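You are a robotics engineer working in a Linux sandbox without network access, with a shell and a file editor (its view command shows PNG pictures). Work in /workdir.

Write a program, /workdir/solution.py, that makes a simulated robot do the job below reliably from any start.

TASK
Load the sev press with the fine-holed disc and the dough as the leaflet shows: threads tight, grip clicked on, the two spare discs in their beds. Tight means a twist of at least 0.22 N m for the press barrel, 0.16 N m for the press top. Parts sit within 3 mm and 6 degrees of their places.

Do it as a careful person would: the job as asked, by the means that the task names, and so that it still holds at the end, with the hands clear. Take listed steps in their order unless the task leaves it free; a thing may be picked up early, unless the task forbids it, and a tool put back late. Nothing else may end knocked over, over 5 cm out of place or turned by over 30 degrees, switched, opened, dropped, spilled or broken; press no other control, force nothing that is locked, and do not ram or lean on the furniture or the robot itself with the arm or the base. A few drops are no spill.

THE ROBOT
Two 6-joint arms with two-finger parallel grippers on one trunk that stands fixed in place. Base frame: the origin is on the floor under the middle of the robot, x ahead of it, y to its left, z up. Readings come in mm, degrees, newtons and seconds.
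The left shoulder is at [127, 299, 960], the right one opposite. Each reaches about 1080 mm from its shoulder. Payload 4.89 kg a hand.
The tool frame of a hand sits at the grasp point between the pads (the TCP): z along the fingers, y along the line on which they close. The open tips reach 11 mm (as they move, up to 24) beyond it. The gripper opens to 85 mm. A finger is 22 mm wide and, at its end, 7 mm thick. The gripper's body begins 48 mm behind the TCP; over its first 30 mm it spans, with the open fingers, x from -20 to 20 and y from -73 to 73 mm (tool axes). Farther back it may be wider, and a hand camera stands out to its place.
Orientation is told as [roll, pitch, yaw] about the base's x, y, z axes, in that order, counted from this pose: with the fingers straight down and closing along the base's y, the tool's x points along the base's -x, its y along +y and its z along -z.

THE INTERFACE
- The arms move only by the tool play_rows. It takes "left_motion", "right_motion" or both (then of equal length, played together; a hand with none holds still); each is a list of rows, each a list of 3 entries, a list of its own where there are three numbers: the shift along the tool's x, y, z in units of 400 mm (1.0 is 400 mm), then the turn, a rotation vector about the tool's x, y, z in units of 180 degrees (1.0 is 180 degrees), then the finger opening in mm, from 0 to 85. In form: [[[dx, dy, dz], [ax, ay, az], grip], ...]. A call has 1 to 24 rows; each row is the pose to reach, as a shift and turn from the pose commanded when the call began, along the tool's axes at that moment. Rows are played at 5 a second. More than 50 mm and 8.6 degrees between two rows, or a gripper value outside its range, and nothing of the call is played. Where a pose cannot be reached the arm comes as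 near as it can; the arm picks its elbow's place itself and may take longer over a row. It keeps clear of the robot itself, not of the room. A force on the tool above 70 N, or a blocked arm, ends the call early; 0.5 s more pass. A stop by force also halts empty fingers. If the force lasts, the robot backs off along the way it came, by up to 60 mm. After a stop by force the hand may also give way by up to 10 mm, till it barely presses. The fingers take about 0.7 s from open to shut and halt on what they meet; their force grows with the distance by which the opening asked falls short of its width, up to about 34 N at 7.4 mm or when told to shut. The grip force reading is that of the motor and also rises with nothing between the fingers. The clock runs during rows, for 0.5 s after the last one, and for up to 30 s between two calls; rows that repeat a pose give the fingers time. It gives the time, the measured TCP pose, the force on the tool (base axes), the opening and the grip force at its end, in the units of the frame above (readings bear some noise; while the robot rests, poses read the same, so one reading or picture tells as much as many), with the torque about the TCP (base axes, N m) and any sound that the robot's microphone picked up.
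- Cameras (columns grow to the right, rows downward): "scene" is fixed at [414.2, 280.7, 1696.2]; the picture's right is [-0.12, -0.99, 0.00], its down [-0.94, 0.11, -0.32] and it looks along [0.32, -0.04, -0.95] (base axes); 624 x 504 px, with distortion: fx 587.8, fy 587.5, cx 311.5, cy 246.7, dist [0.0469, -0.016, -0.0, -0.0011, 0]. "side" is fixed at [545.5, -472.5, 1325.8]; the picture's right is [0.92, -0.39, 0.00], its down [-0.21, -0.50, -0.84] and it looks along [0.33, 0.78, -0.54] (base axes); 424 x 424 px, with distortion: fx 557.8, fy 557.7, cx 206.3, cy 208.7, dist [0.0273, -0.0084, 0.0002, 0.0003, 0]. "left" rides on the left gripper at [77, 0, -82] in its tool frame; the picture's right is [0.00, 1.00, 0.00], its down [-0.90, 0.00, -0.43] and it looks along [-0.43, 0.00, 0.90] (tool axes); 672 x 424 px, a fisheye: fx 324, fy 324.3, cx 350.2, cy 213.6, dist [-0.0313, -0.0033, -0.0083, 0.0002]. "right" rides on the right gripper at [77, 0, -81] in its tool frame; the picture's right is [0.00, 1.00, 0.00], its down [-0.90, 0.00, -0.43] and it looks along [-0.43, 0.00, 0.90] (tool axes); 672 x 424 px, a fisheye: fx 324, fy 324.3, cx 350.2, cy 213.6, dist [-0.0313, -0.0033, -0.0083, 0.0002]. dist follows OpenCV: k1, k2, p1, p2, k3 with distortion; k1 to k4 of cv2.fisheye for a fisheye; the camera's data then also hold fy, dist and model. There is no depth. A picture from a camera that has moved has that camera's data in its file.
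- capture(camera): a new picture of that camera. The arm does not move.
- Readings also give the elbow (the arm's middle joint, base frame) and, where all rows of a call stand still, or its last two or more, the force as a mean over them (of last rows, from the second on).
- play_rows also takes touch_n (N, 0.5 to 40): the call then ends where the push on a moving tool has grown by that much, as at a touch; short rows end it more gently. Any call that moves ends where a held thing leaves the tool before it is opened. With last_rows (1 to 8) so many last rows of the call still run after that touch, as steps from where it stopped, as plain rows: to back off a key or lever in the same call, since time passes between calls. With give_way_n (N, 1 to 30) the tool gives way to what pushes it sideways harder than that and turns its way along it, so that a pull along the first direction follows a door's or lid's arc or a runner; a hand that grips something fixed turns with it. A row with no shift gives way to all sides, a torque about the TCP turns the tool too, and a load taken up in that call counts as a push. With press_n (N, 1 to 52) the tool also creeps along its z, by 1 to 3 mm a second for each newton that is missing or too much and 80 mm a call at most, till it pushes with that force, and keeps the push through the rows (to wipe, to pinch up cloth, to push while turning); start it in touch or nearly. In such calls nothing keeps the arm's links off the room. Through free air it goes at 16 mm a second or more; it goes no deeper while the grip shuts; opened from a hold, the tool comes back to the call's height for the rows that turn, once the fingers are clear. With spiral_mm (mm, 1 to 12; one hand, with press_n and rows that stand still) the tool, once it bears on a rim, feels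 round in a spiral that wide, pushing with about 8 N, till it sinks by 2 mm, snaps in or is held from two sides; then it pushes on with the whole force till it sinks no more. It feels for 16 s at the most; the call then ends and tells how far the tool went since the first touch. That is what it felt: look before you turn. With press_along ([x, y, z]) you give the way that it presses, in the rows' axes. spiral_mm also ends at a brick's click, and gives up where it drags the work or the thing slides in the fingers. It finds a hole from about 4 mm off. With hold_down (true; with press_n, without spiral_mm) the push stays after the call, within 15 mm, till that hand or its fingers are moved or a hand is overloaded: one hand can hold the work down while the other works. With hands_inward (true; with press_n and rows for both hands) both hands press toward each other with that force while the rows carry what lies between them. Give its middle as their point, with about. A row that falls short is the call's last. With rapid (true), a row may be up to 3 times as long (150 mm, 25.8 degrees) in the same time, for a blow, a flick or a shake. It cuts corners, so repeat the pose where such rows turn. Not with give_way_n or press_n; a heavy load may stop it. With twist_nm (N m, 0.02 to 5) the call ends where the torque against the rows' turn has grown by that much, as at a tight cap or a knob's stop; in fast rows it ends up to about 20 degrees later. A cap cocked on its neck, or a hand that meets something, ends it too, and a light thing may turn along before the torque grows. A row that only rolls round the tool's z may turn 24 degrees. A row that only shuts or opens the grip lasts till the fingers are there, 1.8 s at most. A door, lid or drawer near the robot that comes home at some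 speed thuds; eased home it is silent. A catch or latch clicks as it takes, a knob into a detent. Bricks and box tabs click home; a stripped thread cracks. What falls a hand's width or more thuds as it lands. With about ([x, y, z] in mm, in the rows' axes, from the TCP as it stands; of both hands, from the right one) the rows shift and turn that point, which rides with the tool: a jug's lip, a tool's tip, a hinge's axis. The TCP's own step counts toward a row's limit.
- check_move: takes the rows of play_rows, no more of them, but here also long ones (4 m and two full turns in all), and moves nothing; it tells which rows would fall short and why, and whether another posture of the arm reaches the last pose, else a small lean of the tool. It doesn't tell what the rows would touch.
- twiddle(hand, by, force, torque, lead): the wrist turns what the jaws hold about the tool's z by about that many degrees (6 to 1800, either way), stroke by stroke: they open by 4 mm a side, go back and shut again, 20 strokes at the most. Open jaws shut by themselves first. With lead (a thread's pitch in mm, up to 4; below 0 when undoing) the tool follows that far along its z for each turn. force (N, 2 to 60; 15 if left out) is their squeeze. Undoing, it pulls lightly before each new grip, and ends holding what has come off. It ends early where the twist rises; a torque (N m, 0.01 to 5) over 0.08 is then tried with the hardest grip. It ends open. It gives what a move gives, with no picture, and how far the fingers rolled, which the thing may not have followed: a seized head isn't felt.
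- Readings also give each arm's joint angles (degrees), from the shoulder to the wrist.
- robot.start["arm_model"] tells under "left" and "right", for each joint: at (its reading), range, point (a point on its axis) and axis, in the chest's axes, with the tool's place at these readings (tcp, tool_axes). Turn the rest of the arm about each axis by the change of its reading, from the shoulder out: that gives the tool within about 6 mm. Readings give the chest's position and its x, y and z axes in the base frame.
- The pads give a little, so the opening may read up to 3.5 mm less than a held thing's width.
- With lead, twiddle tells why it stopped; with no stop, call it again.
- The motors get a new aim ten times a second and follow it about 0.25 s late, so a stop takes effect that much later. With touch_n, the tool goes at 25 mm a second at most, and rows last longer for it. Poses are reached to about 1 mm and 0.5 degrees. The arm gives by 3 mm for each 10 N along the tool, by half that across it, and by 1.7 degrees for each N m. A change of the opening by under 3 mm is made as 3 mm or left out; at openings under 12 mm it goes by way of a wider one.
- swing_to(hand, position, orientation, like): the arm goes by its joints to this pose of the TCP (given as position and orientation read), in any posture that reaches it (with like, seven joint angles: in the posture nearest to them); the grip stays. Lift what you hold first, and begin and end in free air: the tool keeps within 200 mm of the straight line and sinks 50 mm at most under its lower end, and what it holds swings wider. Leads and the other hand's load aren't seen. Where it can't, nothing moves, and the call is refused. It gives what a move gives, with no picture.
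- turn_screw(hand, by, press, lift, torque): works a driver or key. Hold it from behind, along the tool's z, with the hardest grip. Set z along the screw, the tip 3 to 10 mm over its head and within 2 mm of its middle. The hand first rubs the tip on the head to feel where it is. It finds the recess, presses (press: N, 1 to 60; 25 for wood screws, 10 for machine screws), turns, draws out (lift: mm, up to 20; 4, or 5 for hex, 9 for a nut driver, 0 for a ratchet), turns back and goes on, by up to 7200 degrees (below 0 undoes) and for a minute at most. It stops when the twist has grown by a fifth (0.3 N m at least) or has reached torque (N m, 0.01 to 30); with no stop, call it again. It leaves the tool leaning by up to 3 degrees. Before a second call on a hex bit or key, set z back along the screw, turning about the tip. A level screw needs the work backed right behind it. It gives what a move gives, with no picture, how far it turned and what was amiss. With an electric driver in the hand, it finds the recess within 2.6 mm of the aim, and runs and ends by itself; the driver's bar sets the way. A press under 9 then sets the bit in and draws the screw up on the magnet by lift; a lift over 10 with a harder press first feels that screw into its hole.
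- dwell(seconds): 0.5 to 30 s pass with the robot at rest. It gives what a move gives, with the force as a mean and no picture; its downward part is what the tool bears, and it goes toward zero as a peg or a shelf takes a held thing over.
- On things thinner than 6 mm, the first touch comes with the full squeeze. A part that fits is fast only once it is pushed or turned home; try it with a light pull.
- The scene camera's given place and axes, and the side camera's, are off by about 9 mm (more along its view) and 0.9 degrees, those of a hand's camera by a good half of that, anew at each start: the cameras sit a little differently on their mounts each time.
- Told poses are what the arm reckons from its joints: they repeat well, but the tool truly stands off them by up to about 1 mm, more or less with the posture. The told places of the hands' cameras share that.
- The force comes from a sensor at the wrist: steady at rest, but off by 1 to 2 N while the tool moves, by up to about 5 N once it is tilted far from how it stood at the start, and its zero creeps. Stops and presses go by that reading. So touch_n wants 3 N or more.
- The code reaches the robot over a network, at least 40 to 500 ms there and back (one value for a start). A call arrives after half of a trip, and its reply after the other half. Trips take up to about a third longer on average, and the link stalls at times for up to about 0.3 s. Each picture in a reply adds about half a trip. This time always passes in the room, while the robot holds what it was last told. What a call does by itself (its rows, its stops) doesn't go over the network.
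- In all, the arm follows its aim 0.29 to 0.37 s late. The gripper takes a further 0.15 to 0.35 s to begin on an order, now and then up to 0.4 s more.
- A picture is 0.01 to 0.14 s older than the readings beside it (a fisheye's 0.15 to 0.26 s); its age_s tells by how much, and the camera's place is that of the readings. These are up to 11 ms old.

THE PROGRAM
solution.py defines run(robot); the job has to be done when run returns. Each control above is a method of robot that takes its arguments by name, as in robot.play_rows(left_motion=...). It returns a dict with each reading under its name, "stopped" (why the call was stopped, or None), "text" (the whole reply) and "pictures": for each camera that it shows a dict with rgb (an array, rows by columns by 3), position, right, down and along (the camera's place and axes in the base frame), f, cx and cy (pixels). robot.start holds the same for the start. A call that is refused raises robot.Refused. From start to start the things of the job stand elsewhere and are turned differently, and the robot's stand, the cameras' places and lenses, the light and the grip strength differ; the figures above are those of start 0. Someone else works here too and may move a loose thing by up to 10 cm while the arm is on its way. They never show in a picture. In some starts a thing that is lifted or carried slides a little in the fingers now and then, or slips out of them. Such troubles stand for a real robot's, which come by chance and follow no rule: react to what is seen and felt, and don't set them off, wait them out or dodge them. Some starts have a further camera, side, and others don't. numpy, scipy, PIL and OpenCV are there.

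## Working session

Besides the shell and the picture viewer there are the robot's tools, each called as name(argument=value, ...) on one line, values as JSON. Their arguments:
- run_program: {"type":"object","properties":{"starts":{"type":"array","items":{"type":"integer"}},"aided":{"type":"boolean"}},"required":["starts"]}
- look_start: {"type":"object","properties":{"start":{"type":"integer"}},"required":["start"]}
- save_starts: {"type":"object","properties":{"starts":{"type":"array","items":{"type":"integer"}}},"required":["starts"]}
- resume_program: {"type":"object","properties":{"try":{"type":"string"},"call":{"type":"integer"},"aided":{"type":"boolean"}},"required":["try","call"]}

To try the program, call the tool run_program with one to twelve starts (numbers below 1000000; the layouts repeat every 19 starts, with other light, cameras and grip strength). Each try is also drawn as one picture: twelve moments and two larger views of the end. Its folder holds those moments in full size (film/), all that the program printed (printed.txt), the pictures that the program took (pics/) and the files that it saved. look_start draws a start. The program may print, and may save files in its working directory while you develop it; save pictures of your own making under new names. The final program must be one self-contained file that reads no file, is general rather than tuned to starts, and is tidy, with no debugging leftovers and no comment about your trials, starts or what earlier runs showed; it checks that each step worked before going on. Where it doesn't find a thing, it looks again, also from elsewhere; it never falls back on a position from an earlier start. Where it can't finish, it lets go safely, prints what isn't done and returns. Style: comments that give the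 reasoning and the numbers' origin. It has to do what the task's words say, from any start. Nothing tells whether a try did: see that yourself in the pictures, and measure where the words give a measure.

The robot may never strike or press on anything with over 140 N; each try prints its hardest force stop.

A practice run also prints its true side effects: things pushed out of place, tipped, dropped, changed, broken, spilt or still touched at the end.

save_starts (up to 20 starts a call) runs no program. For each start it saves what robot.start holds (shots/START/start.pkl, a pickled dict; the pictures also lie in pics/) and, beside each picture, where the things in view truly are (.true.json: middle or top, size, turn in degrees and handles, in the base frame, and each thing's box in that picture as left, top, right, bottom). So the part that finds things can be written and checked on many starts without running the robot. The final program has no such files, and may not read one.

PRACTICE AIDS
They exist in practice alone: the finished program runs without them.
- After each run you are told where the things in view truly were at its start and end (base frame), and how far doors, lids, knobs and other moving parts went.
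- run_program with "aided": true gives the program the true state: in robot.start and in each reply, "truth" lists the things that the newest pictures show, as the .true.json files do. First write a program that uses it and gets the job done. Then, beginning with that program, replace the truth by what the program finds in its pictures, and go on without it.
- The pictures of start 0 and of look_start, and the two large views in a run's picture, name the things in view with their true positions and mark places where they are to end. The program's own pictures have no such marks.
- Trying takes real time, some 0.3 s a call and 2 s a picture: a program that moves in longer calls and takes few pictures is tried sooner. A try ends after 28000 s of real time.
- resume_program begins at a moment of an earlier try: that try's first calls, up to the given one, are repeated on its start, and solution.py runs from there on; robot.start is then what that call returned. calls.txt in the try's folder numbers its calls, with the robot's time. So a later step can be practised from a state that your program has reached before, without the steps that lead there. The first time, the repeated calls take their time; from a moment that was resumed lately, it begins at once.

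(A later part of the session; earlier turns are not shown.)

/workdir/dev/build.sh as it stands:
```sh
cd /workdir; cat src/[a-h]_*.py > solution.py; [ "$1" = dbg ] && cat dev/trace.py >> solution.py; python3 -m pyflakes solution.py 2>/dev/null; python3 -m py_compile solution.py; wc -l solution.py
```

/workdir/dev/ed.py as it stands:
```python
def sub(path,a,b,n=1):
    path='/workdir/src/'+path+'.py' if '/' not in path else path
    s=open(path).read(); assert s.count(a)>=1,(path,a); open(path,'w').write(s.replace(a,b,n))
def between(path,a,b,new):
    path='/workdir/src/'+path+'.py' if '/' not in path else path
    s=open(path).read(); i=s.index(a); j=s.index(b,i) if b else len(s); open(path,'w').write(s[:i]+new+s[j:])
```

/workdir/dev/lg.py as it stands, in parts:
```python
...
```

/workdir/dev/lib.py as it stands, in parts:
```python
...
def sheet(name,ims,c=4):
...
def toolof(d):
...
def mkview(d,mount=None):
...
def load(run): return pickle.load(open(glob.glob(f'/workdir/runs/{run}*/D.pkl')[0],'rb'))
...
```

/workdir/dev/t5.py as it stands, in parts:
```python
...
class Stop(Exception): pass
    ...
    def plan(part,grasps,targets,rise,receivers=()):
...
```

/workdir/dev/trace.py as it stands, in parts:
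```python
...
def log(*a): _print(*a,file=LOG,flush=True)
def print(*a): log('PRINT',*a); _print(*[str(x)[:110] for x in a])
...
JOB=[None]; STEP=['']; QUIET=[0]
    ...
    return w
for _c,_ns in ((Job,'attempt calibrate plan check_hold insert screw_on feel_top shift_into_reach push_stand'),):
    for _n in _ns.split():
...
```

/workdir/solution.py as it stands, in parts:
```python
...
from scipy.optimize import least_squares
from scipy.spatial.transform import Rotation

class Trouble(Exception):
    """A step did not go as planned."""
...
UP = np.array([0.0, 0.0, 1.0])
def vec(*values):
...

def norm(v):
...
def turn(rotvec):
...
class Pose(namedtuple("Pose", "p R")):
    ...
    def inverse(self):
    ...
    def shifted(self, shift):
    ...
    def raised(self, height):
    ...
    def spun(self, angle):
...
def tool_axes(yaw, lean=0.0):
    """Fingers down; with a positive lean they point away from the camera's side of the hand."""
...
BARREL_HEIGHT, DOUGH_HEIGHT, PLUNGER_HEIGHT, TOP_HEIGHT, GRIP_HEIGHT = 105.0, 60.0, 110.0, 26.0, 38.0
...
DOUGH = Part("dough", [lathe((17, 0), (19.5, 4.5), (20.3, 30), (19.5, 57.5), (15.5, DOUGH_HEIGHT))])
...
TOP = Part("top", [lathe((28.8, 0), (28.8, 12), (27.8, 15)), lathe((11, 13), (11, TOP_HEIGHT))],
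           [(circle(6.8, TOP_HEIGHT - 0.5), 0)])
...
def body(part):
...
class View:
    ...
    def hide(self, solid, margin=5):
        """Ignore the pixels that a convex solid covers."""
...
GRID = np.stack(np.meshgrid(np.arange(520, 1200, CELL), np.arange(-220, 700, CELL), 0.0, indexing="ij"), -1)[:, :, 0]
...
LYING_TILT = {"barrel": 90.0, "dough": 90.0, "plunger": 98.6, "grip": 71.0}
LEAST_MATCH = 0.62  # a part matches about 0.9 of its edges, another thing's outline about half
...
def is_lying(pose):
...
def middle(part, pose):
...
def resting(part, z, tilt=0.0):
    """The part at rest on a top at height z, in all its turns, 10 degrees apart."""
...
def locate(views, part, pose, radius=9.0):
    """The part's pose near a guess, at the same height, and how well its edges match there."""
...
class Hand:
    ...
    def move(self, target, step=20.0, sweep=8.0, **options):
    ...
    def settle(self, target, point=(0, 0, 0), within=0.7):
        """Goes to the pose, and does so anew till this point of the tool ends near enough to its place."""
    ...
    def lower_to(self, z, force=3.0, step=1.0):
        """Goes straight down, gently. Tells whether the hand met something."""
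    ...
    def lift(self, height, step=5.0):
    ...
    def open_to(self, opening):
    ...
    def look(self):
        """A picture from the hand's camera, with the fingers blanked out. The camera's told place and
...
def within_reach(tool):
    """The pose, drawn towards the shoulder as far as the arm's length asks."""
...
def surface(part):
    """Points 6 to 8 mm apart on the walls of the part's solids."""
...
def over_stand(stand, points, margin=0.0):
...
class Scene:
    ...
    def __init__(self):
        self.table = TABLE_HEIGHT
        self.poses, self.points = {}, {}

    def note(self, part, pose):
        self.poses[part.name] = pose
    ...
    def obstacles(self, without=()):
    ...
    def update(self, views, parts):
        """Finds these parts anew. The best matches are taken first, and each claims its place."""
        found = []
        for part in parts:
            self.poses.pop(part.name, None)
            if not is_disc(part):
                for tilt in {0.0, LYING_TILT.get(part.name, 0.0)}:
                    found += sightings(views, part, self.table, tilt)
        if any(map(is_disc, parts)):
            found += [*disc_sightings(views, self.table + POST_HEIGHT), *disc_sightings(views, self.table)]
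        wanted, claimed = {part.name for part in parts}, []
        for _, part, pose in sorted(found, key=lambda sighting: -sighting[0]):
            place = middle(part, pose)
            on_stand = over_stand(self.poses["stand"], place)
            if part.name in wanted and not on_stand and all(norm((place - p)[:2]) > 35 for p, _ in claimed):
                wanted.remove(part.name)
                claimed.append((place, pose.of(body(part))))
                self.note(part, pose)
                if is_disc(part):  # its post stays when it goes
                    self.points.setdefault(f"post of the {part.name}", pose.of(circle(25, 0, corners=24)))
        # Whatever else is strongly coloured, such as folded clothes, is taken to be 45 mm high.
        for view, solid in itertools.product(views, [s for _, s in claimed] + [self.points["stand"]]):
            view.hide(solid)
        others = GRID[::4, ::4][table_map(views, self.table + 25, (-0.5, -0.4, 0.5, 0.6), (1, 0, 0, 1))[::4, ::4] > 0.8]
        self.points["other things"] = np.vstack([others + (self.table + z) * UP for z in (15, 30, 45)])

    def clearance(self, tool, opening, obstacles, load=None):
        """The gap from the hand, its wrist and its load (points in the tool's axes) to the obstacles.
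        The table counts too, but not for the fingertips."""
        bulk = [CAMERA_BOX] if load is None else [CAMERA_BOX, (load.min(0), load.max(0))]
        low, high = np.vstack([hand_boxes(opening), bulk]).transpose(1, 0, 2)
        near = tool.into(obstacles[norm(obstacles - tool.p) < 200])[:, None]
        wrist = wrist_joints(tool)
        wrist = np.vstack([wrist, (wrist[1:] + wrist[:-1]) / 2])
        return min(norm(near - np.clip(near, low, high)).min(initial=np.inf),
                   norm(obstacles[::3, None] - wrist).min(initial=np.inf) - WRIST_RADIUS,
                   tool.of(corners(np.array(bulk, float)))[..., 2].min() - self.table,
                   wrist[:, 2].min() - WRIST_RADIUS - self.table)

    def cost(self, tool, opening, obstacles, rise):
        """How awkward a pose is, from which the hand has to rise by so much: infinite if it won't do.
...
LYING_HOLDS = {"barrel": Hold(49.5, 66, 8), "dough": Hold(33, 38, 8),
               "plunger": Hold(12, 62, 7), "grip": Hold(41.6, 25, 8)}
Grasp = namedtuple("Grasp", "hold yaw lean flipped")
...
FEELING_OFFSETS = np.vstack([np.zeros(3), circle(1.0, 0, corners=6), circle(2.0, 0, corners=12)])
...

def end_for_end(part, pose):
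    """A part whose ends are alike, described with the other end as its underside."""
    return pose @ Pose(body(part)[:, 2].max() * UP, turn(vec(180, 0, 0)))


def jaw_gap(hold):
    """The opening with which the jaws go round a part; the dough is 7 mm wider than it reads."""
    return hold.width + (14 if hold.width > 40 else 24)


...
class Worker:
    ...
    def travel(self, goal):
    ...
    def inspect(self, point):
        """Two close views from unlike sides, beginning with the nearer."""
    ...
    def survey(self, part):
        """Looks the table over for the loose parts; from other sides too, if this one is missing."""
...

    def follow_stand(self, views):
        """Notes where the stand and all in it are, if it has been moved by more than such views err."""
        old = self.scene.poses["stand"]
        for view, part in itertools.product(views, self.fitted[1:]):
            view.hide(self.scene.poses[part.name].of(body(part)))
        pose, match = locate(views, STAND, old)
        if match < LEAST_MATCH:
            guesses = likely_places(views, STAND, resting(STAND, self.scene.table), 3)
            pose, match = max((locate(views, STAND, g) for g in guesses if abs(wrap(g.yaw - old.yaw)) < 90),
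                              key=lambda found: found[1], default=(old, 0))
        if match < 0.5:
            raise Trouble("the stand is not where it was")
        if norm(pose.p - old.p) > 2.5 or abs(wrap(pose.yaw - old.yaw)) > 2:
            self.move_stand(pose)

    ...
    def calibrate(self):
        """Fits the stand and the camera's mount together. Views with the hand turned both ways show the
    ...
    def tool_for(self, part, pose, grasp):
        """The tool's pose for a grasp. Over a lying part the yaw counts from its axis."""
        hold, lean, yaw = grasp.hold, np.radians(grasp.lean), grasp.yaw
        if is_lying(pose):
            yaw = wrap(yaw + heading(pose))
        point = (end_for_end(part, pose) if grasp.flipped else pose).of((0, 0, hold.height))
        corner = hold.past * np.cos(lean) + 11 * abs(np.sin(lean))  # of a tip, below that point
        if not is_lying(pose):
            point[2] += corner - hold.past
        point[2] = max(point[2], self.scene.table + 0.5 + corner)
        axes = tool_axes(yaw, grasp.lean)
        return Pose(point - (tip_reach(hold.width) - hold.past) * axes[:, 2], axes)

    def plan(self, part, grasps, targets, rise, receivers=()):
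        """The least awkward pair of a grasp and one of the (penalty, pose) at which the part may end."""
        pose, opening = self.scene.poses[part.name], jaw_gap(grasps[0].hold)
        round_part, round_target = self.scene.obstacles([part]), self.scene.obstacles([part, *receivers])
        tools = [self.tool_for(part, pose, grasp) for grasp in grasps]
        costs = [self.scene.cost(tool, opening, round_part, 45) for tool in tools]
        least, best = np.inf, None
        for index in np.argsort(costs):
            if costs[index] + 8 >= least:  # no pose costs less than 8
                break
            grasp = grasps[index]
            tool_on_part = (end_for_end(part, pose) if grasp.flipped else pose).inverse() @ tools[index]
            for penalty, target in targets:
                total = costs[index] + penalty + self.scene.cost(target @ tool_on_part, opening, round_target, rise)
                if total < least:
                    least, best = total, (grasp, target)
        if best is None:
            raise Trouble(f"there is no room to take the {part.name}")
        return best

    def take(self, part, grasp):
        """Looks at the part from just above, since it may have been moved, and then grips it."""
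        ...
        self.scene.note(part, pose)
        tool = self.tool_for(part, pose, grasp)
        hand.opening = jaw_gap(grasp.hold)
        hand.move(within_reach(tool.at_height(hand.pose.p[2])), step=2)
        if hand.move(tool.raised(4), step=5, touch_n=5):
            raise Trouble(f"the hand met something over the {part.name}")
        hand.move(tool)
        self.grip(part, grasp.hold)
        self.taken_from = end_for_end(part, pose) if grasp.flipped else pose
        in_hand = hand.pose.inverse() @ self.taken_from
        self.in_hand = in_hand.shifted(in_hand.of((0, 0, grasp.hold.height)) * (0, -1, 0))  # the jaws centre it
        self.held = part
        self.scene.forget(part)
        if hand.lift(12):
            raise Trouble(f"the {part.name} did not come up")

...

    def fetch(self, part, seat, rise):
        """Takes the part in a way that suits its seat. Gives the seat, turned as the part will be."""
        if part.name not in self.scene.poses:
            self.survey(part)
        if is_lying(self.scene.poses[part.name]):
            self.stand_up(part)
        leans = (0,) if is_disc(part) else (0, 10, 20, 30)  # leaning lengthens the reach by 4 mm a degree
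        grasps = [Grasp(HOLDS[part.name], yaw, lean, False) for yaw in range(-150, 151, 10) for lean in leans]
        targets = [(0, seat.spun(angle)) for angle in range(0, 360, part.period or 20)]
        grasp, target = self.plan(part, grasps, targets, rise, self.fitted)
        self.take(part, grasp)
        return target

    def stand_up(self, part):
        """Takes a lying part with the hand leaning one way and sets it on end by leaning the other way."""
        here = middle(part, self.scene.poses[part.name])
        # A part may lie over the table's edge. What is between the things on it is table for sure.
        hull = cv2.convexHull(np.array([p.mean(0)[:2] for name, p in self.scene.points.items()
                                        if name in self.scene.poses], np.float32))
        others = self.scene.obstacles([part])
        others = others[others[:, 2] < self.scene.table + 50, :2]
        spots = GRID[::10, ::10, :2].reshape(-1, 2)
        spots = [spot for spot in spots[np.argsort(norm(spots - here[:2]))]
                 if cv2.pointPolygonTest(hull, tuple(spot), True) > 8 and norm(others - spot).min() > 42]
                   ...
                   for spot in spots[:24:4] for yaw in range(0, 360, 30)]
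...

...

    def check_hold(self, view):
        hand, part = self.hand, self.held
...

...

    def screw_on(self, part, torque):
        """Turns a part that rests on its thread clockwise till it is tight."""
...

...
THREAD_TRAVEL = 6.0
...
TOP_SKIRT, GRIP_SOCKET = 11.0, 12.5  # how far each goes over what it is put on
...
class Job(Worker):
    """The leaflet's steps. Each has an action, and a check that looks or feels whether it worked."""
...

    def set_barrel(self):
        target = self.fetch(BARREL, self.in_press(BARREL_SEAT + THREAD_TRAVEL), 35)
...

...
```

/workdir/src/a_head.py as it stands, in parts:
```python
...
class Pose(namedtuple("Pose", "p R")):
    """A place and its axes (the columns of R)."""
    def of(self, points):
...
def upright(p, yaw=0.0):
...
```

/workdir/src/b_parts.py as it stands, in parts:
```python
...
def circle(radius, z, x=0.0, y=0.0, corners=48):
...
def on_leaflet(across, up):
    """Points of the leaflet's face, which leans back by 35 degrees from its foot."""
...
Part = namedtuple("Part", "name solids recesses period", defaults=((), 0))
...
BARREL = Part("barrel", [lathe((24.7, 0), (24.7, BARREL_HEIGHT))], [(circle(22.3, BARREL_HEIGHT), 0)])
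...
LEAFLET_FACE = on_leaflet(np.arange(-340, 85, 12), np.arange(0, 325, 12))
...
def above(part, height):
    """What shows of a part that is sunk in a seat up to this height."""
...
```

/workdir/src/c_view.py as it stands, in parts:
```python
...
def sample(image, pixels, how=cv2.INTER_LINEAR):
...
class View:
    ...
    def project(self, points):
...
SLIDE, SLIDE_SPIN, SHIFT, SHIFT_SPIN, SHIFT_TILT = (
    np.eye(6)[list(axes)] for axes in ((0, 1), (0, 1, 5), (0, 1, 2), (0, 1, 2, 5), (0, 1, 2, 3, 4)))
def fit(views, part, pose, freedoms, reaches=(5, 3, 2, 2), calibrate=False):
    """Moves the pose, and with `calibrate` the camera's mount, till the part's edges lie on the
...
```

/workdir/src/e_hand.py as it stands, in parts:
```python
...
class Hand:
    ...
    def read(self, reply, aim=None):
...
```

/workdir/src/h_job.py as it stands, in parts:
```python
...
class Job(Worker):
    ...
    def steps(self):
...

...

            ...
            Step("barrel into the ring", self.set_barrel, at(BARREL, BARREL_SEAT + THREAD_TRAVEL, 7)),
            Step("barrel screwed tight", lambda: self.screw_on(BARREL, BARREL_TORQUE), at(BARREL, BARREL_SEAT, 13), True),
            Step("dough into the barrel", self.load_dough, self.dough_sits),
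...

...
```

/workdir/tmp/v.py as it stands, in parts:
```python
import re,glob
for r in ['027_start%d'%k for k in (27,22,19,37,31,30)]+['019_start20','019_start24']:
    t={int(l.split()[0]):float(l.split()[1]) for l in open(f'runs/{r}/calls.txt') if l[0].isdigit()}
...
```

View /workdir/tmp/a.png

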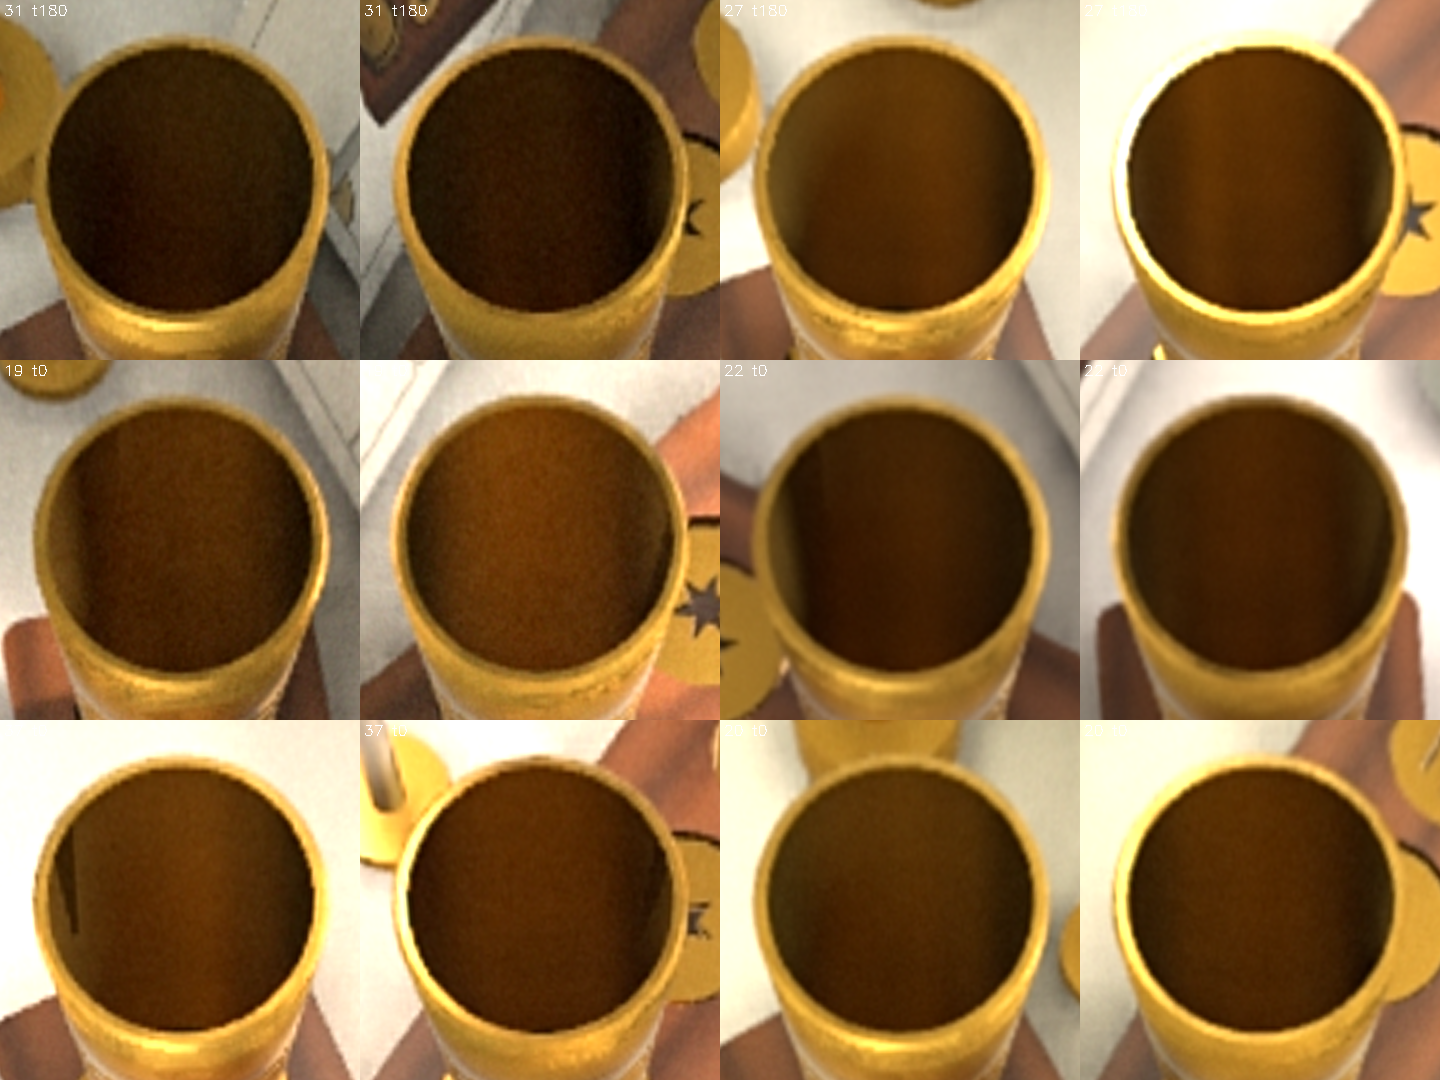

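```bash
cd /workdir && cat > tmp/a.py <<'E'
exec(open('/workdir/dev/lib.py').read())
best=[]
for run in ('027_start31','027_start27','027_start19','027_start22','027_start37','027_start30'):
    D=load(run)
    for i,d in enumerate(D):
        if 'leaflet' not in D[-1]['poses']: continue
        L=Pose(*D[-1]['poses']['leaflet']); v=mkview(d,D[-1]['mount'].copy()); u=v.project(L.of(LEAFLET_FACE)); ok=sample(v.usable,u[None])[0]>.9
        if ok.sum()>10: best.append((ok.mean()**2*cv2.contourArea(cv2.convexHull(u[ok].astype(np.float32))),run,i,v,L,d['pic']['rgb']))
        best=sorted(best,key=lambda b:-b[0])[:2]; d['pic'].pop('rgb')
ims=[]
for s,run,i,v,L,rgb in best:
    a,u=np.arange(-345,85,.45),np.arange(330,-5,-.45)
    P=on_leaflet(a,u).reshape(len(a),len(u),3).transpose(1,0,2)
    ims.append(np.clip(sample(rgb.astype(np.float32),v.project(L.of(P)),cv2.INTER_CUBIC),0,255).astype(np.uint8)[...,::-1]); print(run,i)
sheet('/workdir/tmp/a.png',ims,2)
E
python3 tmp/a.py; python3 - <<'E'
import glob,json
for k in range(19):
    fs=glob.glob(f'/workdir/shots/{k}/pics/*.true.json')
    r=None
    for f in fs:
        J=json.load(open(f)); J=J if isinstance(J,list) else J.get('things',J)
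        for t in J:
            if t['name']=='press barrel': r=t
    print(k,r and (r['centre'],r['yaw'],r['tilt']))
E
```

```text
027_start31 2
027_start31 75
0 ([627.0, 462.0, 765.0], -13.0, 90)
1 ([788.0, 496.0, 765.0], -9.0, 90)
2 ([668.0, 486.0, 765.0], 109.0, 90)
3 ([716.0, 480.0, 765.0], -107.0, 90)
4 ([647.0, 455.0, 765.0], -133.0, 90)
5 ([723.0, 462.0, 792.0], 166.0, 0)
6 ([655.0, 460.0, 765.0], 173.0, 90)
7 ([622.0, 520.0, 765.0], -98.0, 90)
8 ([930.0, 260.0, 765.0], 70.0, 90)
9 ([702.0, 482.0, 765.0], 166.0, 90)
10 ([756.0, 449.0, 765.0], -26.0, 90)
11 ([691.0, 444.0, 765.0], -51.0, 90)
12 ([720.0, 542.0, 765.0], -74.0, 90)
13 ([735.0, 486.0, 792.0], -163.0, 0)
14 ([768.0, 431.0, 765.0], 169.0, 90)
15 ([948.0, 445.0, 765.0], -44.0, 90)
16 ([763.0, 495.0, 765.0], -61.0, 90)
17 ([709.0, 462.0, 765.0], 90.0, 90)
18 ([828.0, 482.0, 765.0], -50.0, 90)
```

View /workdir/tmp/a.png

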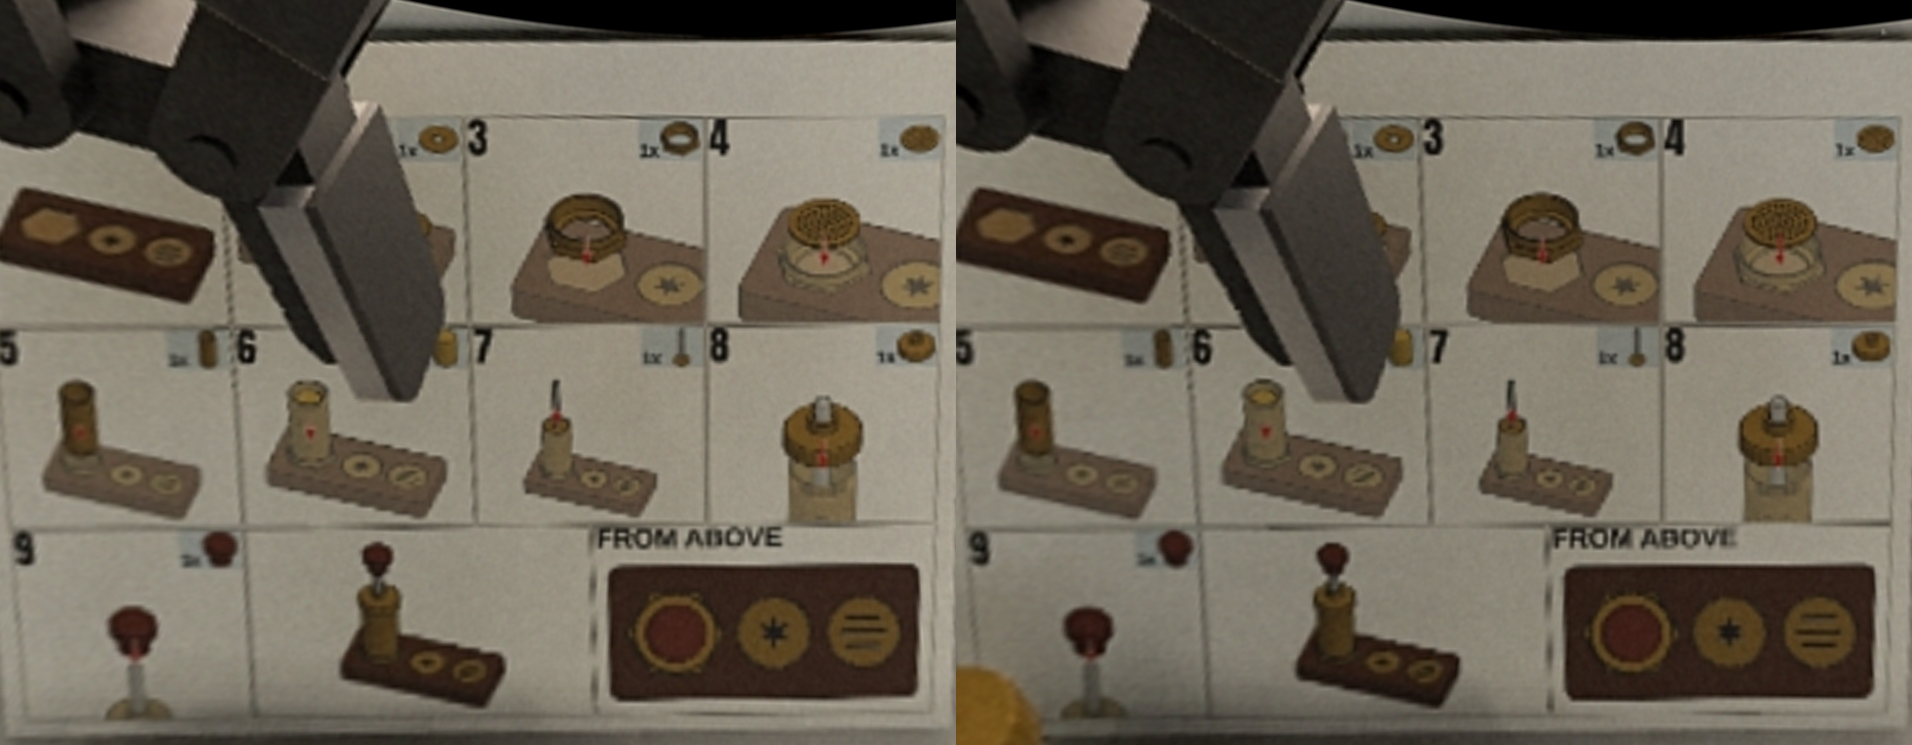

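```bash
cd /workdir; python3 -c "
import cv2
im=cv2.imread('runs/049_start27/film.png'); print(im.shape); h=im.shape[0]; cv2.imwrite('tmp/a.png',im[int(h*.55):])"; for r in 027_start31 027_start19 027_start37 049_start27; do echo $r; grep -E "TRUE (plunger|potato)" runs/$r/log.txt;  python3 dev/lg.py $r "plunger" | grep "lower_to" | cut -c1-130 | head -4; done
```

```text
(1000, 1280, 3)
027_start31
      TRUE potato dough roll [883.0, 345.0, 922.0] -137.0 0 [892.0, 952.0]
      TRUE potato dough roll [884.0, 345.0, 797.0] -134.0 0 [767.0, 827.0]
      TRUE plunger [883.0, 345.0, 947.0] 145.0 0 [892.0, 1002.0]
      TRUE plunger [883.0, 345.0, 882.0] 145.0 0 [827.0, 937.0]
[370] lower_to<insert [882.9 345.2 979.7] [0. 0.2 7.8] F [-0.6 -0.5 -0.2] T 0.01 w 11.6 36.0 touch
[371] lower_to<load_plunger [883.1 345.5 942.] [-0.1 -0.1 7.8] F [-0.1 -0.4 11.2] T 0.03 w 11.6 36.4 
[372] lower_to<load_plunger [883.3 345.1 935.5] [0. 0. 7.8] F [-0.7 -0.7 13.7] T 0.0 w 11.6 36.6 
027_start19
      TRUE potato dough roll [868.0, 286.0, 922.0] -91.0 0 [892.0, 952.0]
      TRUE potato dough roll [869.0, 286.0, 797.0] -92.0 0 [767.0, 827.0]
      TRUE plunger [869.0, 286.0, 946.0] 178.0 0 [891.0, 1001.0]
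      TRUE plunger [869.0, 286.0, 881.0] 178.0 0 [826.0, 936.0]
[387] lower_to<insert [869.4 286.2 978.5] [0. -0.1 9.7] F [1.1 0.5 0.2] T 0.01 w 11.6 20.7 touch
[388] lower_to<load_plunger [869.4 286.2 941.2] [0.1 -0.2 9.7] F [-0.6 0.8 11.7] T 0.01 w 11.6 20.8 
[389] lower_to<load_plunger [869.4 286.1 934.2] [0. -0.3 9.7] F [0.4 1. 13.1] T 0.0 w 11.6 20.7 
027_start37
      TRUE potato dough roll [897.0, 302.0, 922.0] 87.0 0 [892.0, 952.0]
      TRUE potato dough roll [897.0, 302.0, 797.0] 82.0 0 [767.0, 827.0]
      TRUE plunger [896.0, 302.0, 947.0] -169.0 0 [892.0, 1002.0]
      TRUE plunger [896.0, 302.0, 881.0] -168.0 1 [826.0, 936.0]
      TRUE potato dough roll [896.0, 288.0, 797.0] 79.0 0 [767.0, 827.0]
      TRUE plunger [896.0, 288.0, 882.0] -173.0 0 [827.0, 937.0]
      TRUE potato dough roll [897.0, 303.0, 797.0] 80.0 0 [767.0, 827.0]
      TRUE plunger [898.0, 303.0, 882.0] -172.0 0 [827.0, 937.0]
[241] lower_to<insert [891.8 302. 981.8] [-0.2 -20.1 5.1] F [-0.2 -0.4 -1.5] T 0.02 w 12.0 24.1 touch
[242] lower_to<load_plunger [891.7 302.3 940.6] [-0.1 -20. 5.1] F [-1.3 -0.5 4.5] T 0.03 w 12.0 24.3 
[243] lower_to<load_plunger [891.8 302.1 937.5] [-0.1 -20.1 5.1] F [-0.3 -0.5 6.2] T 0.04 w 12.0 24.7 
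049_start27
      TRUE potato dough roll [823.0, 285.0, 922.0] 19.0 0 [892.0, 952.0]
      TRUE potato dough roll [823.0, 285.0, 797.0] 19.0 0 [767.0, 827.0]
      TRUE plunger [823.0, 285.0, 946.0] 60.0 0 [891.0, 1001.0]
      TRUE plunger [823.0, 285.0, 881.0] 60.0 0 [826.0, 936.0]
[39] lower_to<insert [823.1 284.6 979.6] [0.4 0. -0.1] F [-0.3 -0.3 -0.1] T -0.01 w 12.0 24.2 touch
[40] lower_to<load_plunger [823. 284.2 940.3] [0.4 -0.2 -0.1] F [0.5 -0.6 8.7] T -0.02 w 12.0 24.6 
[41] lower_to<load_plunger [823.1 284.2 935.2] [0.4 -0.2 -0.1] F [0.3 -0.3 10.] T 0.0 w 12.0 24.5 
[62] lower_to<insert [822. 284.6 940.7] [-0.1 0.1 -0.2] F [-0.3 0. -1.5] T 0.0 w 57.6 29.4 
```

View /workdir/tmp/a.png

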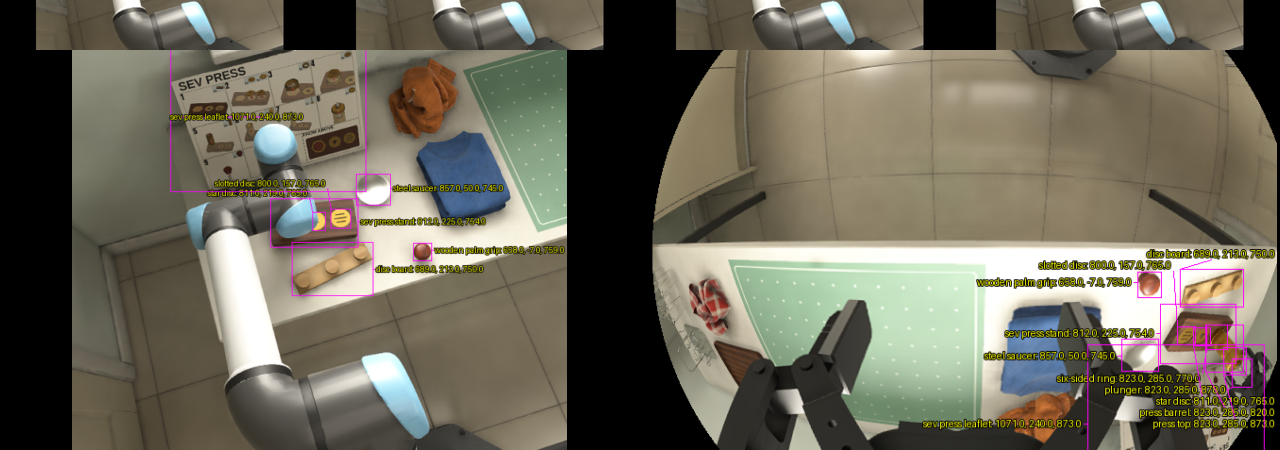

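```bash
cd /workdir && cat > tmp/a.py <<'E'
exec(open('/workdir/dev/lib.py').read())
ims=[]
for run in ('027_start31','027_start27','027_start19','027_start22','027_start37','019_start20','019_start24'):
    D=load(run)
    for i,d in enumerate(D):
        t=d['truth'].get('press barrel')
        if t and d['step']=='barrel screwed tight':
            v=mkview(d); pose=upright((*t['centre'][:2],766.2)); pose,m=fit([v],above(BARREL,13),pose,SHIFT)
            pose,m=fit([v],Part('x',[circle(22.3,105)]),pose,SLIDE,(3,2,2))
            a,r=np.meshgrid(np.radians(np.arange(0,360,.6)),np.arange(19.5,27.5,.06)); A=upright(pose.p,toolof(d).yaw)
            im=np.clip(1.2*sample(d['pic']['rgb'].astype(np.float32),v.project(A.of(np.stack([r*np.sin(a),r*np.cos(a),0*a+105],-1))),cv2.INTER_CUBIC),0,255).astype(np.uint8)[...,::-1].copy()
            im=cv2.blur(im,(15,1))
            cv2.putText(im,'%s t%d'%(run[-2:],t['tilt']),(3,15),0,.5,(255,255,255)); ims.append(im)
sheet('/workdir/tmp/a.png',ims,2)
E
python3 tmp/a.py
```

```text
(no output)
```

View /workdir/tmp/a.png

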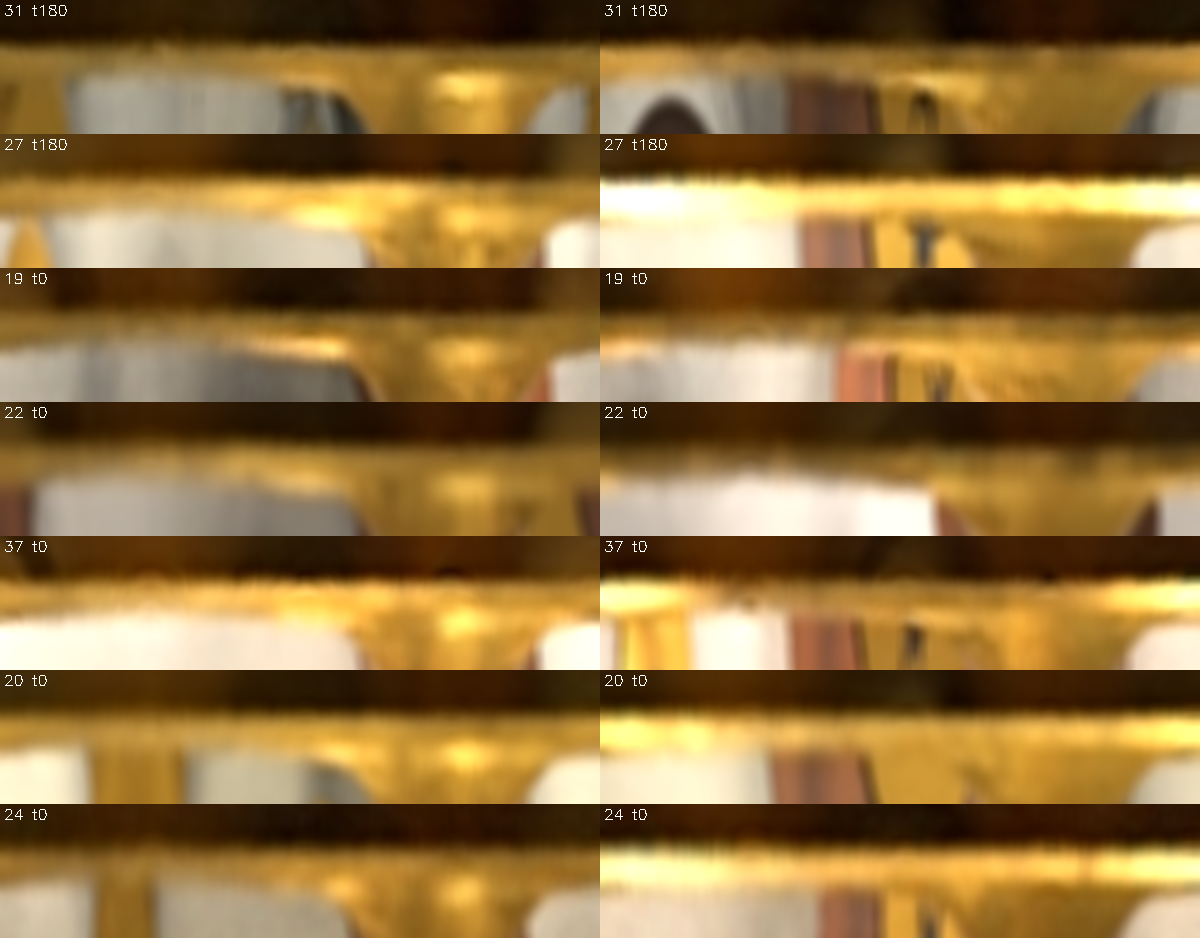

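```bash
cd /workdir && cp -r src old/src2
cat > tmp/e.py <<'E'
exec(open('/workdir/dev/ed.py').read())
between('g_work','    def plan(self','        least, best = np.inf','''    def plan(self, part, grasps, targets, rise, receivers=()):
        """The least awkward pair of a grasp and one of the (penalty, pose) at which the part may end."""
        pose, opening = self.scene.poses[part.name], jaw_gap(grasps[0].hold)
        round_part, round_target = self.scene.obstacles([part]), self.scene.obstacles([part, *receivers])
        tools = [self.tool_for(part, pose, grasp) for grasp in grasps]
        costs = [self.scene.cost(tool, opening, round_part, 45) for tool in tools]
''')
sub('g_work','(end_for_end(part, pose) if grasp.flipped else pose).inverse() @ tools[index]','as_grasped(part, pose, grasp).inverse() @ tools[index]')
sub('g_work','self.taken_from = end_for_end(part, pose) if grasp.flipped else pose','self.taken_from = as_grasped(part, pose, grasp)')
sub('g_work','(end_for_end(part, pose) if grasp.flipped else pose).of(','as_grasped(part, pose, grasp).of(')
between('g_work','def end_for_end','def jaw_gap','''def as_grasped(part, pose, grasp):
    """The same part in the same place, with the other end as its underside if the grasp is flipped,
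    and turned like the hand if it is round and stands."""
    if grasp.flipped:
        return pose @ Pose(body(part)[:, 2].max() * UP, turn(vec(180, 0, 0)))
    return pose if part.period or is_lying(pose) else upright(pose.p, grasp.yaw)


def raising_grasps(part, ends):
    return [Grasp(LYING_HOLDS[part.name], yaw, lean, flipped)
            for yaw in (0, 180) for lean in (-55, -45, -30, 30) for flipped in ends]


''')
sub('g_work','''        if part.name not in self.scene.poses:
            self.survey(part)
        if is_lying(self.scene.poses[part.name]):
            self.stand_up(part)
''','''        if is_lying(self.find(part)):
            self.stand_up(part)
''')
sub('g_work','''    def follow_stand(self''','''    def find(self, part):
        if part.name not in self.scene.poses:
            self.survey(part)
        return self.scene.poses[part.name]

    def follow_stand(self''')
between('g_work','    def stand_up','    def check_hold','''    def stand_up(self, part, ends=None):
        """Takes a lying part with the hand leaning one way and sets it on end by leaning the other way."""
        ends = ends or {False, LYING_TILT[part.name] == 90}
        poses = [upright(self.scene.table * UP, yaw) for yaw in range(0, 360, 30)]
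        self.tip_over(part, raising_grasps(part, ends), self.scene.free_places(part, poses))

    def turn_over(self, part):
        """Sets a part on its other end. The hand leans through 90 degrees at most over the table, so the
        part is laid down in between, where the second grasp has room too."""
        scene, hold = self.scene, LYING_HOLDS[part.name]
        lying, others, targets = resting(part, scene.table, 90)[0], scene.obstacles([part]), []
        for penalty, pose in scene.free_places(part, [lying.spun(yaw) for yaw in range(0, 360, 30)]):
            penalty += min(scene.cost(self.tool_for(part, pose, Grasp(hold, yaw, lean, True)), jaw_gap(hold), others, 45)
                           for yaw, lean in ((0, 30), (180, -45)))
            targets += [(penalty, pose), (penalty, pose @ upright((0, 0, 0), 180))] * bool(penalty < np.inf)
        self.tip_over(part, [Grasp(hold, yaw, lean, False) for yaw in range(-150, 151, 30) for lean in (-55, -45, 30, 45)],
                      targets)
        self.stand_up(part, [True])

    def tip_over(self, part, grasps, targets):
        grasp, target = self.plan(part, grasps, targets, 60)
        self.take(part, grasp)
        self.put_down(target)

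    def put_down(self, target):
        hand, part = self.hand, self.held
        self.carry(target, 22)
        tool = self.tool_at(target)
        hand.move(tool.raised(7), step=5)
        if not hand.lower_to(tool.p[2] - 6):
            raise Trouble(f"the {part.name} found nothing under it")
        self.scene.note(part, target)
        self.release()

    # ---- putting it in

    def tool_at(self, target):
        """The tool's pose that puts the held part at the target."""
        return target @ self.in_hand.inverse()

    def carry(self, target, height):
        """Brings the held part over its target, and looks whether it and the stand are as they were."""
        self.travel(within_reach(self.tool_at(target.raised(height))))
        view, stand = self.check_hold(), self.scene.poses["stand"]
        if over_stand(stand, target.p):
            view.hide((self.hand.pose @ self.in_hand).of(body(self.held)))
            self.follow_stand([view])
            if self.scene.poses["stand"] is not stand:
                raise Trouble("the stand has been moved")

    def holding(self):
        hand = self.hand
        return self.held and hand.squeeze > 1 and (self.held is DOUGH or hand.width > hand.opening + 3)

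''')
between('g_work','    def check_hold','    def screw_on','''    def check_hold(self):
        hand, part = self.hand, self.held
        if not self.holding():
            raise Trouble(f"the {part.name} has slipped out")
        view = hand.look()
        return view

    def insert(self, target, depth, force=3.0):
        """Lowers the held part into a seat of that depth, and gives how far above its target it ends.
        Where it catches on the rim, it is lifted and tried a little aside: rubbing would drag the light
        stand along."""
        hand = self.hand
        for count, offset in enumerate(FEELING_OFFSETS):
            tool = self.tool_at(target)
            hand.settle(tool.raised(depth + 3).shifted(offset), self.in_hand.p)
            hand.lower_to(tool.p[2] - min(depth, 5), force)
            short = hand.pose.p[2] - tool.p[2]
            if short < depth / 2 and self.holding():
                return short
            hand.lift(3)
            if count % 6 == 0 or not self.holding():
                self.check_hold()
        raise Trouble(f"the {self.held.name} does not go in")

    def release(self, by=14.0):
        self.hand.open_to(self.hand.width + by)
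        self.held = None

    def let_go(self):
        """After trouble: puts what is still held back where it stood, and opens the jaws."""
        if self.holding():
            with contextlib.suppress(Trouble):
                return self.put_down(self.taken_from)
        self.release()

''')
sub('f_scene','''        self.poses, self.points = {}, {}
''','''        self.poses, self.points = {}, {}
        self.firm_ground = []  # where things have stood; between these places is table for sure
''')
sub('f_scene','''        for _, part, pose in sorted(found''','''        self.firm_ground += list(self.points["stand"][::10])
        for match, part, pose in sorted(found''')
sub('f_scene','''                self.note(part, pose)
                if is_disc''','''                self.note(part, pose)
                if match > 0.75:
                    self.firm_ground.append(place)
                if is_disc''')
sub('f_scene','''    def clearance(''','''    def free_places(self, part, poses):
        """(penalty, pose) for these resting poses at a few free spots of the table near the part."""
        here, places = middle(part, self.poses[part.name]) * (1, 1, 0), []
        hull = cv2.convexHull(np.array(self.firm_ground, np.float32)[:, :2].copy())
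        others = self.obstacles([part])
        others = cKDTree(others[others[:, 2] < self.table + 50, :2])
        for spot in sorted(GRID[::12, ::12].reshape(-1, 3), key=lambda spot: norm(spot - here)):
            inland = cv2.pointPolygonTest(hull, tuple(spot[:2]), True)
            if inland < 8 or over_stand(self.poses["stand"], spot) or len(places) > 100:
                continue
            for pose in poses:
                pose = pose.shifted(spot - middle(part, pose) * (1, 1, 0))
                if others.query(pose.of(surface(part))[:, :2])[0].min() > 16:
                    places.append((0.05 * norm(spot - here) + 0.2 * max(0, 40 - inland), pose))
        return places

    def clearance(''')
sub('a_head','from scipy.spatial.transform','from scipy.spatial import cKDTree\nfrom scipy.spatial.transform')
sub('h_job','''    def set_barrel(self):''','''    def top_bears(self):
        """Tries the top on the standing barrel, without turning it, and puts it back. On the barrel's
        upper end its thread bears; on the other end it sinks 7 mm farther."""
        barrel = self.scene.poses["barrel"]
        barrel, match = locate(self.inspect(barrel.p + BARREL_HEIGHT * UP), BARREL, barrel)
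        if match < LEAST_MATCH:
            del self.scene.poses["barrel"]
            raise Trouble("the barrel is not where it was")
        self.scene.note(BARREL, barrel)
        target = self.fetch(TOP, barrel.raised(BARREL_HEIGHT - TOP_SKIRT + THREAD_TRAVEL), 25, [BARREL])
        self.carry(target, 25)
        short = self.insert(target, TOP_SKIRT - THREAD_TRAVEL)
        self.hand.lift(28, step=3)
        self.put_down(self.taken_from)
        return short > -3

    def set_barrel(self):''')
sub('g_work','def fetch(self, part, seat, rise):','def fetch(self, part, seat, rise, receivers=None):')
sub('g_work','targets, rise, self.fitted)','targets, rise, receivers or self.fitted)')
E
python3 tmp/e.py
sed -i "s/'attempt calibrate plan check_hold insert/'attempt calibrate plan top_bears insert/" dev/trace.py
cat > dev/y2.py <<'E'
def _run(robot):
    job=Job(robot); JOB[0]=job
    job.right.move(Pose(vec(480, -330, 1080), tool_axes(0)), step=40)
    job.calibrate()
    if is_lying(job.find(BARREL)): job.stand_up(BARREL)
    log('===== A'); print('bears',job.top_bears())
    log('===== B'); job.turn_over(BARREL)
    log('===== C'); print('bears',job.top_bears())
    job.hand.lift(50)
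E
sh dev/build.sh dbg; cat dev/y2.py >> solution.py; cat dev/t5.py | head -50
```

```text
1523 solution.py
exec(open('/workdir/dev/lib.py').read())
import time
class Stop(Exception): pass
for k in map(int,sys.argv[1:]):
    D=loadk(k); m=mount0(D); vs=[mkview(d,m) for d in D[:4]]; T=alltruth(D); t0=time.time(); out=[]
    t=tpose(T['sev press stand']); s=find_stand(vs); assert norm(s.p-t.p)<15 and abs(wrap(s.yaw-t.yaw))<3
    fit(vs,STAND,t,np.zeros((0,6)),(10,8,6,4,3,2,2),True)
    J=Job.__new__(Job); J.scene=Scene(); J.loose=[*DISCS.values(), RING, BARREL, DOUGH, PLUNGER, TOP, GRIP]; J.scene.note(STAND,t); J.scene.update(vs,J.loose+[LEAFLET])
    TN={'ring':'six-sided ring','barrel':'press barrel','dough':'potato dough roll','top':'press top','grip':'wooden palm grip'}
    for P in J.loose+[LEAFLET]:
        if P.name not in J.scene.poses: out.append('MISSING '+P.name)
        elif P is not LEAFLET and norm(middle(P,J.scene.poses[P.name])-T[TN.get(P.name,P.name)]['centre'])>6: out.append('OFF '+P.name)
    if 'leaflet' not in J.scene.poses and 'sev press leaflet' in T: J.scene.note(LEAFLET,tpose(dict(T['sev press leaflet'],tilt=0))@upright((128,-96,0)))
    ring=t@upright((POCKET_X,0,21))
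    def plan(part,grasps,targets,rise,receivers=()):
        g,tg=Worker.plan(J,part,grasps,targets,rise,receivers); pose=J.scene.poses[part.name]; tool=J.tool_for(part,pose,g)
        t2=tg@(end_for_end(part,pose) if g.flipped else pose).inverse()@tool
        out.append('%s %d/%d g%d>%d/%d g%d'%(part.name[:3],tool.yaw,g.lean,min(99,J.scene.clearance(tool,jaw_gap(g.hold),J.scene.obstacles([part]))),t2.yaw,180-t2.tilt+.5,min(99,J.scene.clearance(t2,jaw_gap(g.hold),J.scene.obstacles([part,*receivers])))))
        if is_lying(pose): out.append('@%d,%d y%d'%(*tg.p[:2],max(wrist_joints(tool)[0,1],wrist_joints(t2)[0,1]))); J.scene.note(part,tg)
        else: J.fitted(part,tg)
        raise Stop
    J.plan=plan
    for P,seat,rise in [(DISCS['star'],t@upright((6,0,30)),30),(DISCS['slotted'],t@upright((68,0,30)),30),(RING,ring,35),(DISCS['fine-holed'],ring.raised(20),30),(BARREL,ring.raised(12),35),(BARREL,ring.raised(12),35),(DOUGH,ring.raised(80),51),(PLUNGER,ring.raised(109),22),(TOP,ring.raised(106),86),(GRIP,ring.raised(163),28)]:
        if not any(P is q for q in J.loose): continue
        try: J.fetch(P,seat,rise,J.built())
        except Stop: pass
        except Exception as e: out.append('FAIL '+repr(e))
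    print(k,'|'.join(o for o in out if not(o[:3] in('sta','slo','fin','rin','top','gri','dou','plu') and '/0 g' in o.split('>')[0] and int(o.split('>')[0].split('g')[-1])>10)),'%.0fs'%(time.time()-t0),flush=True)
```

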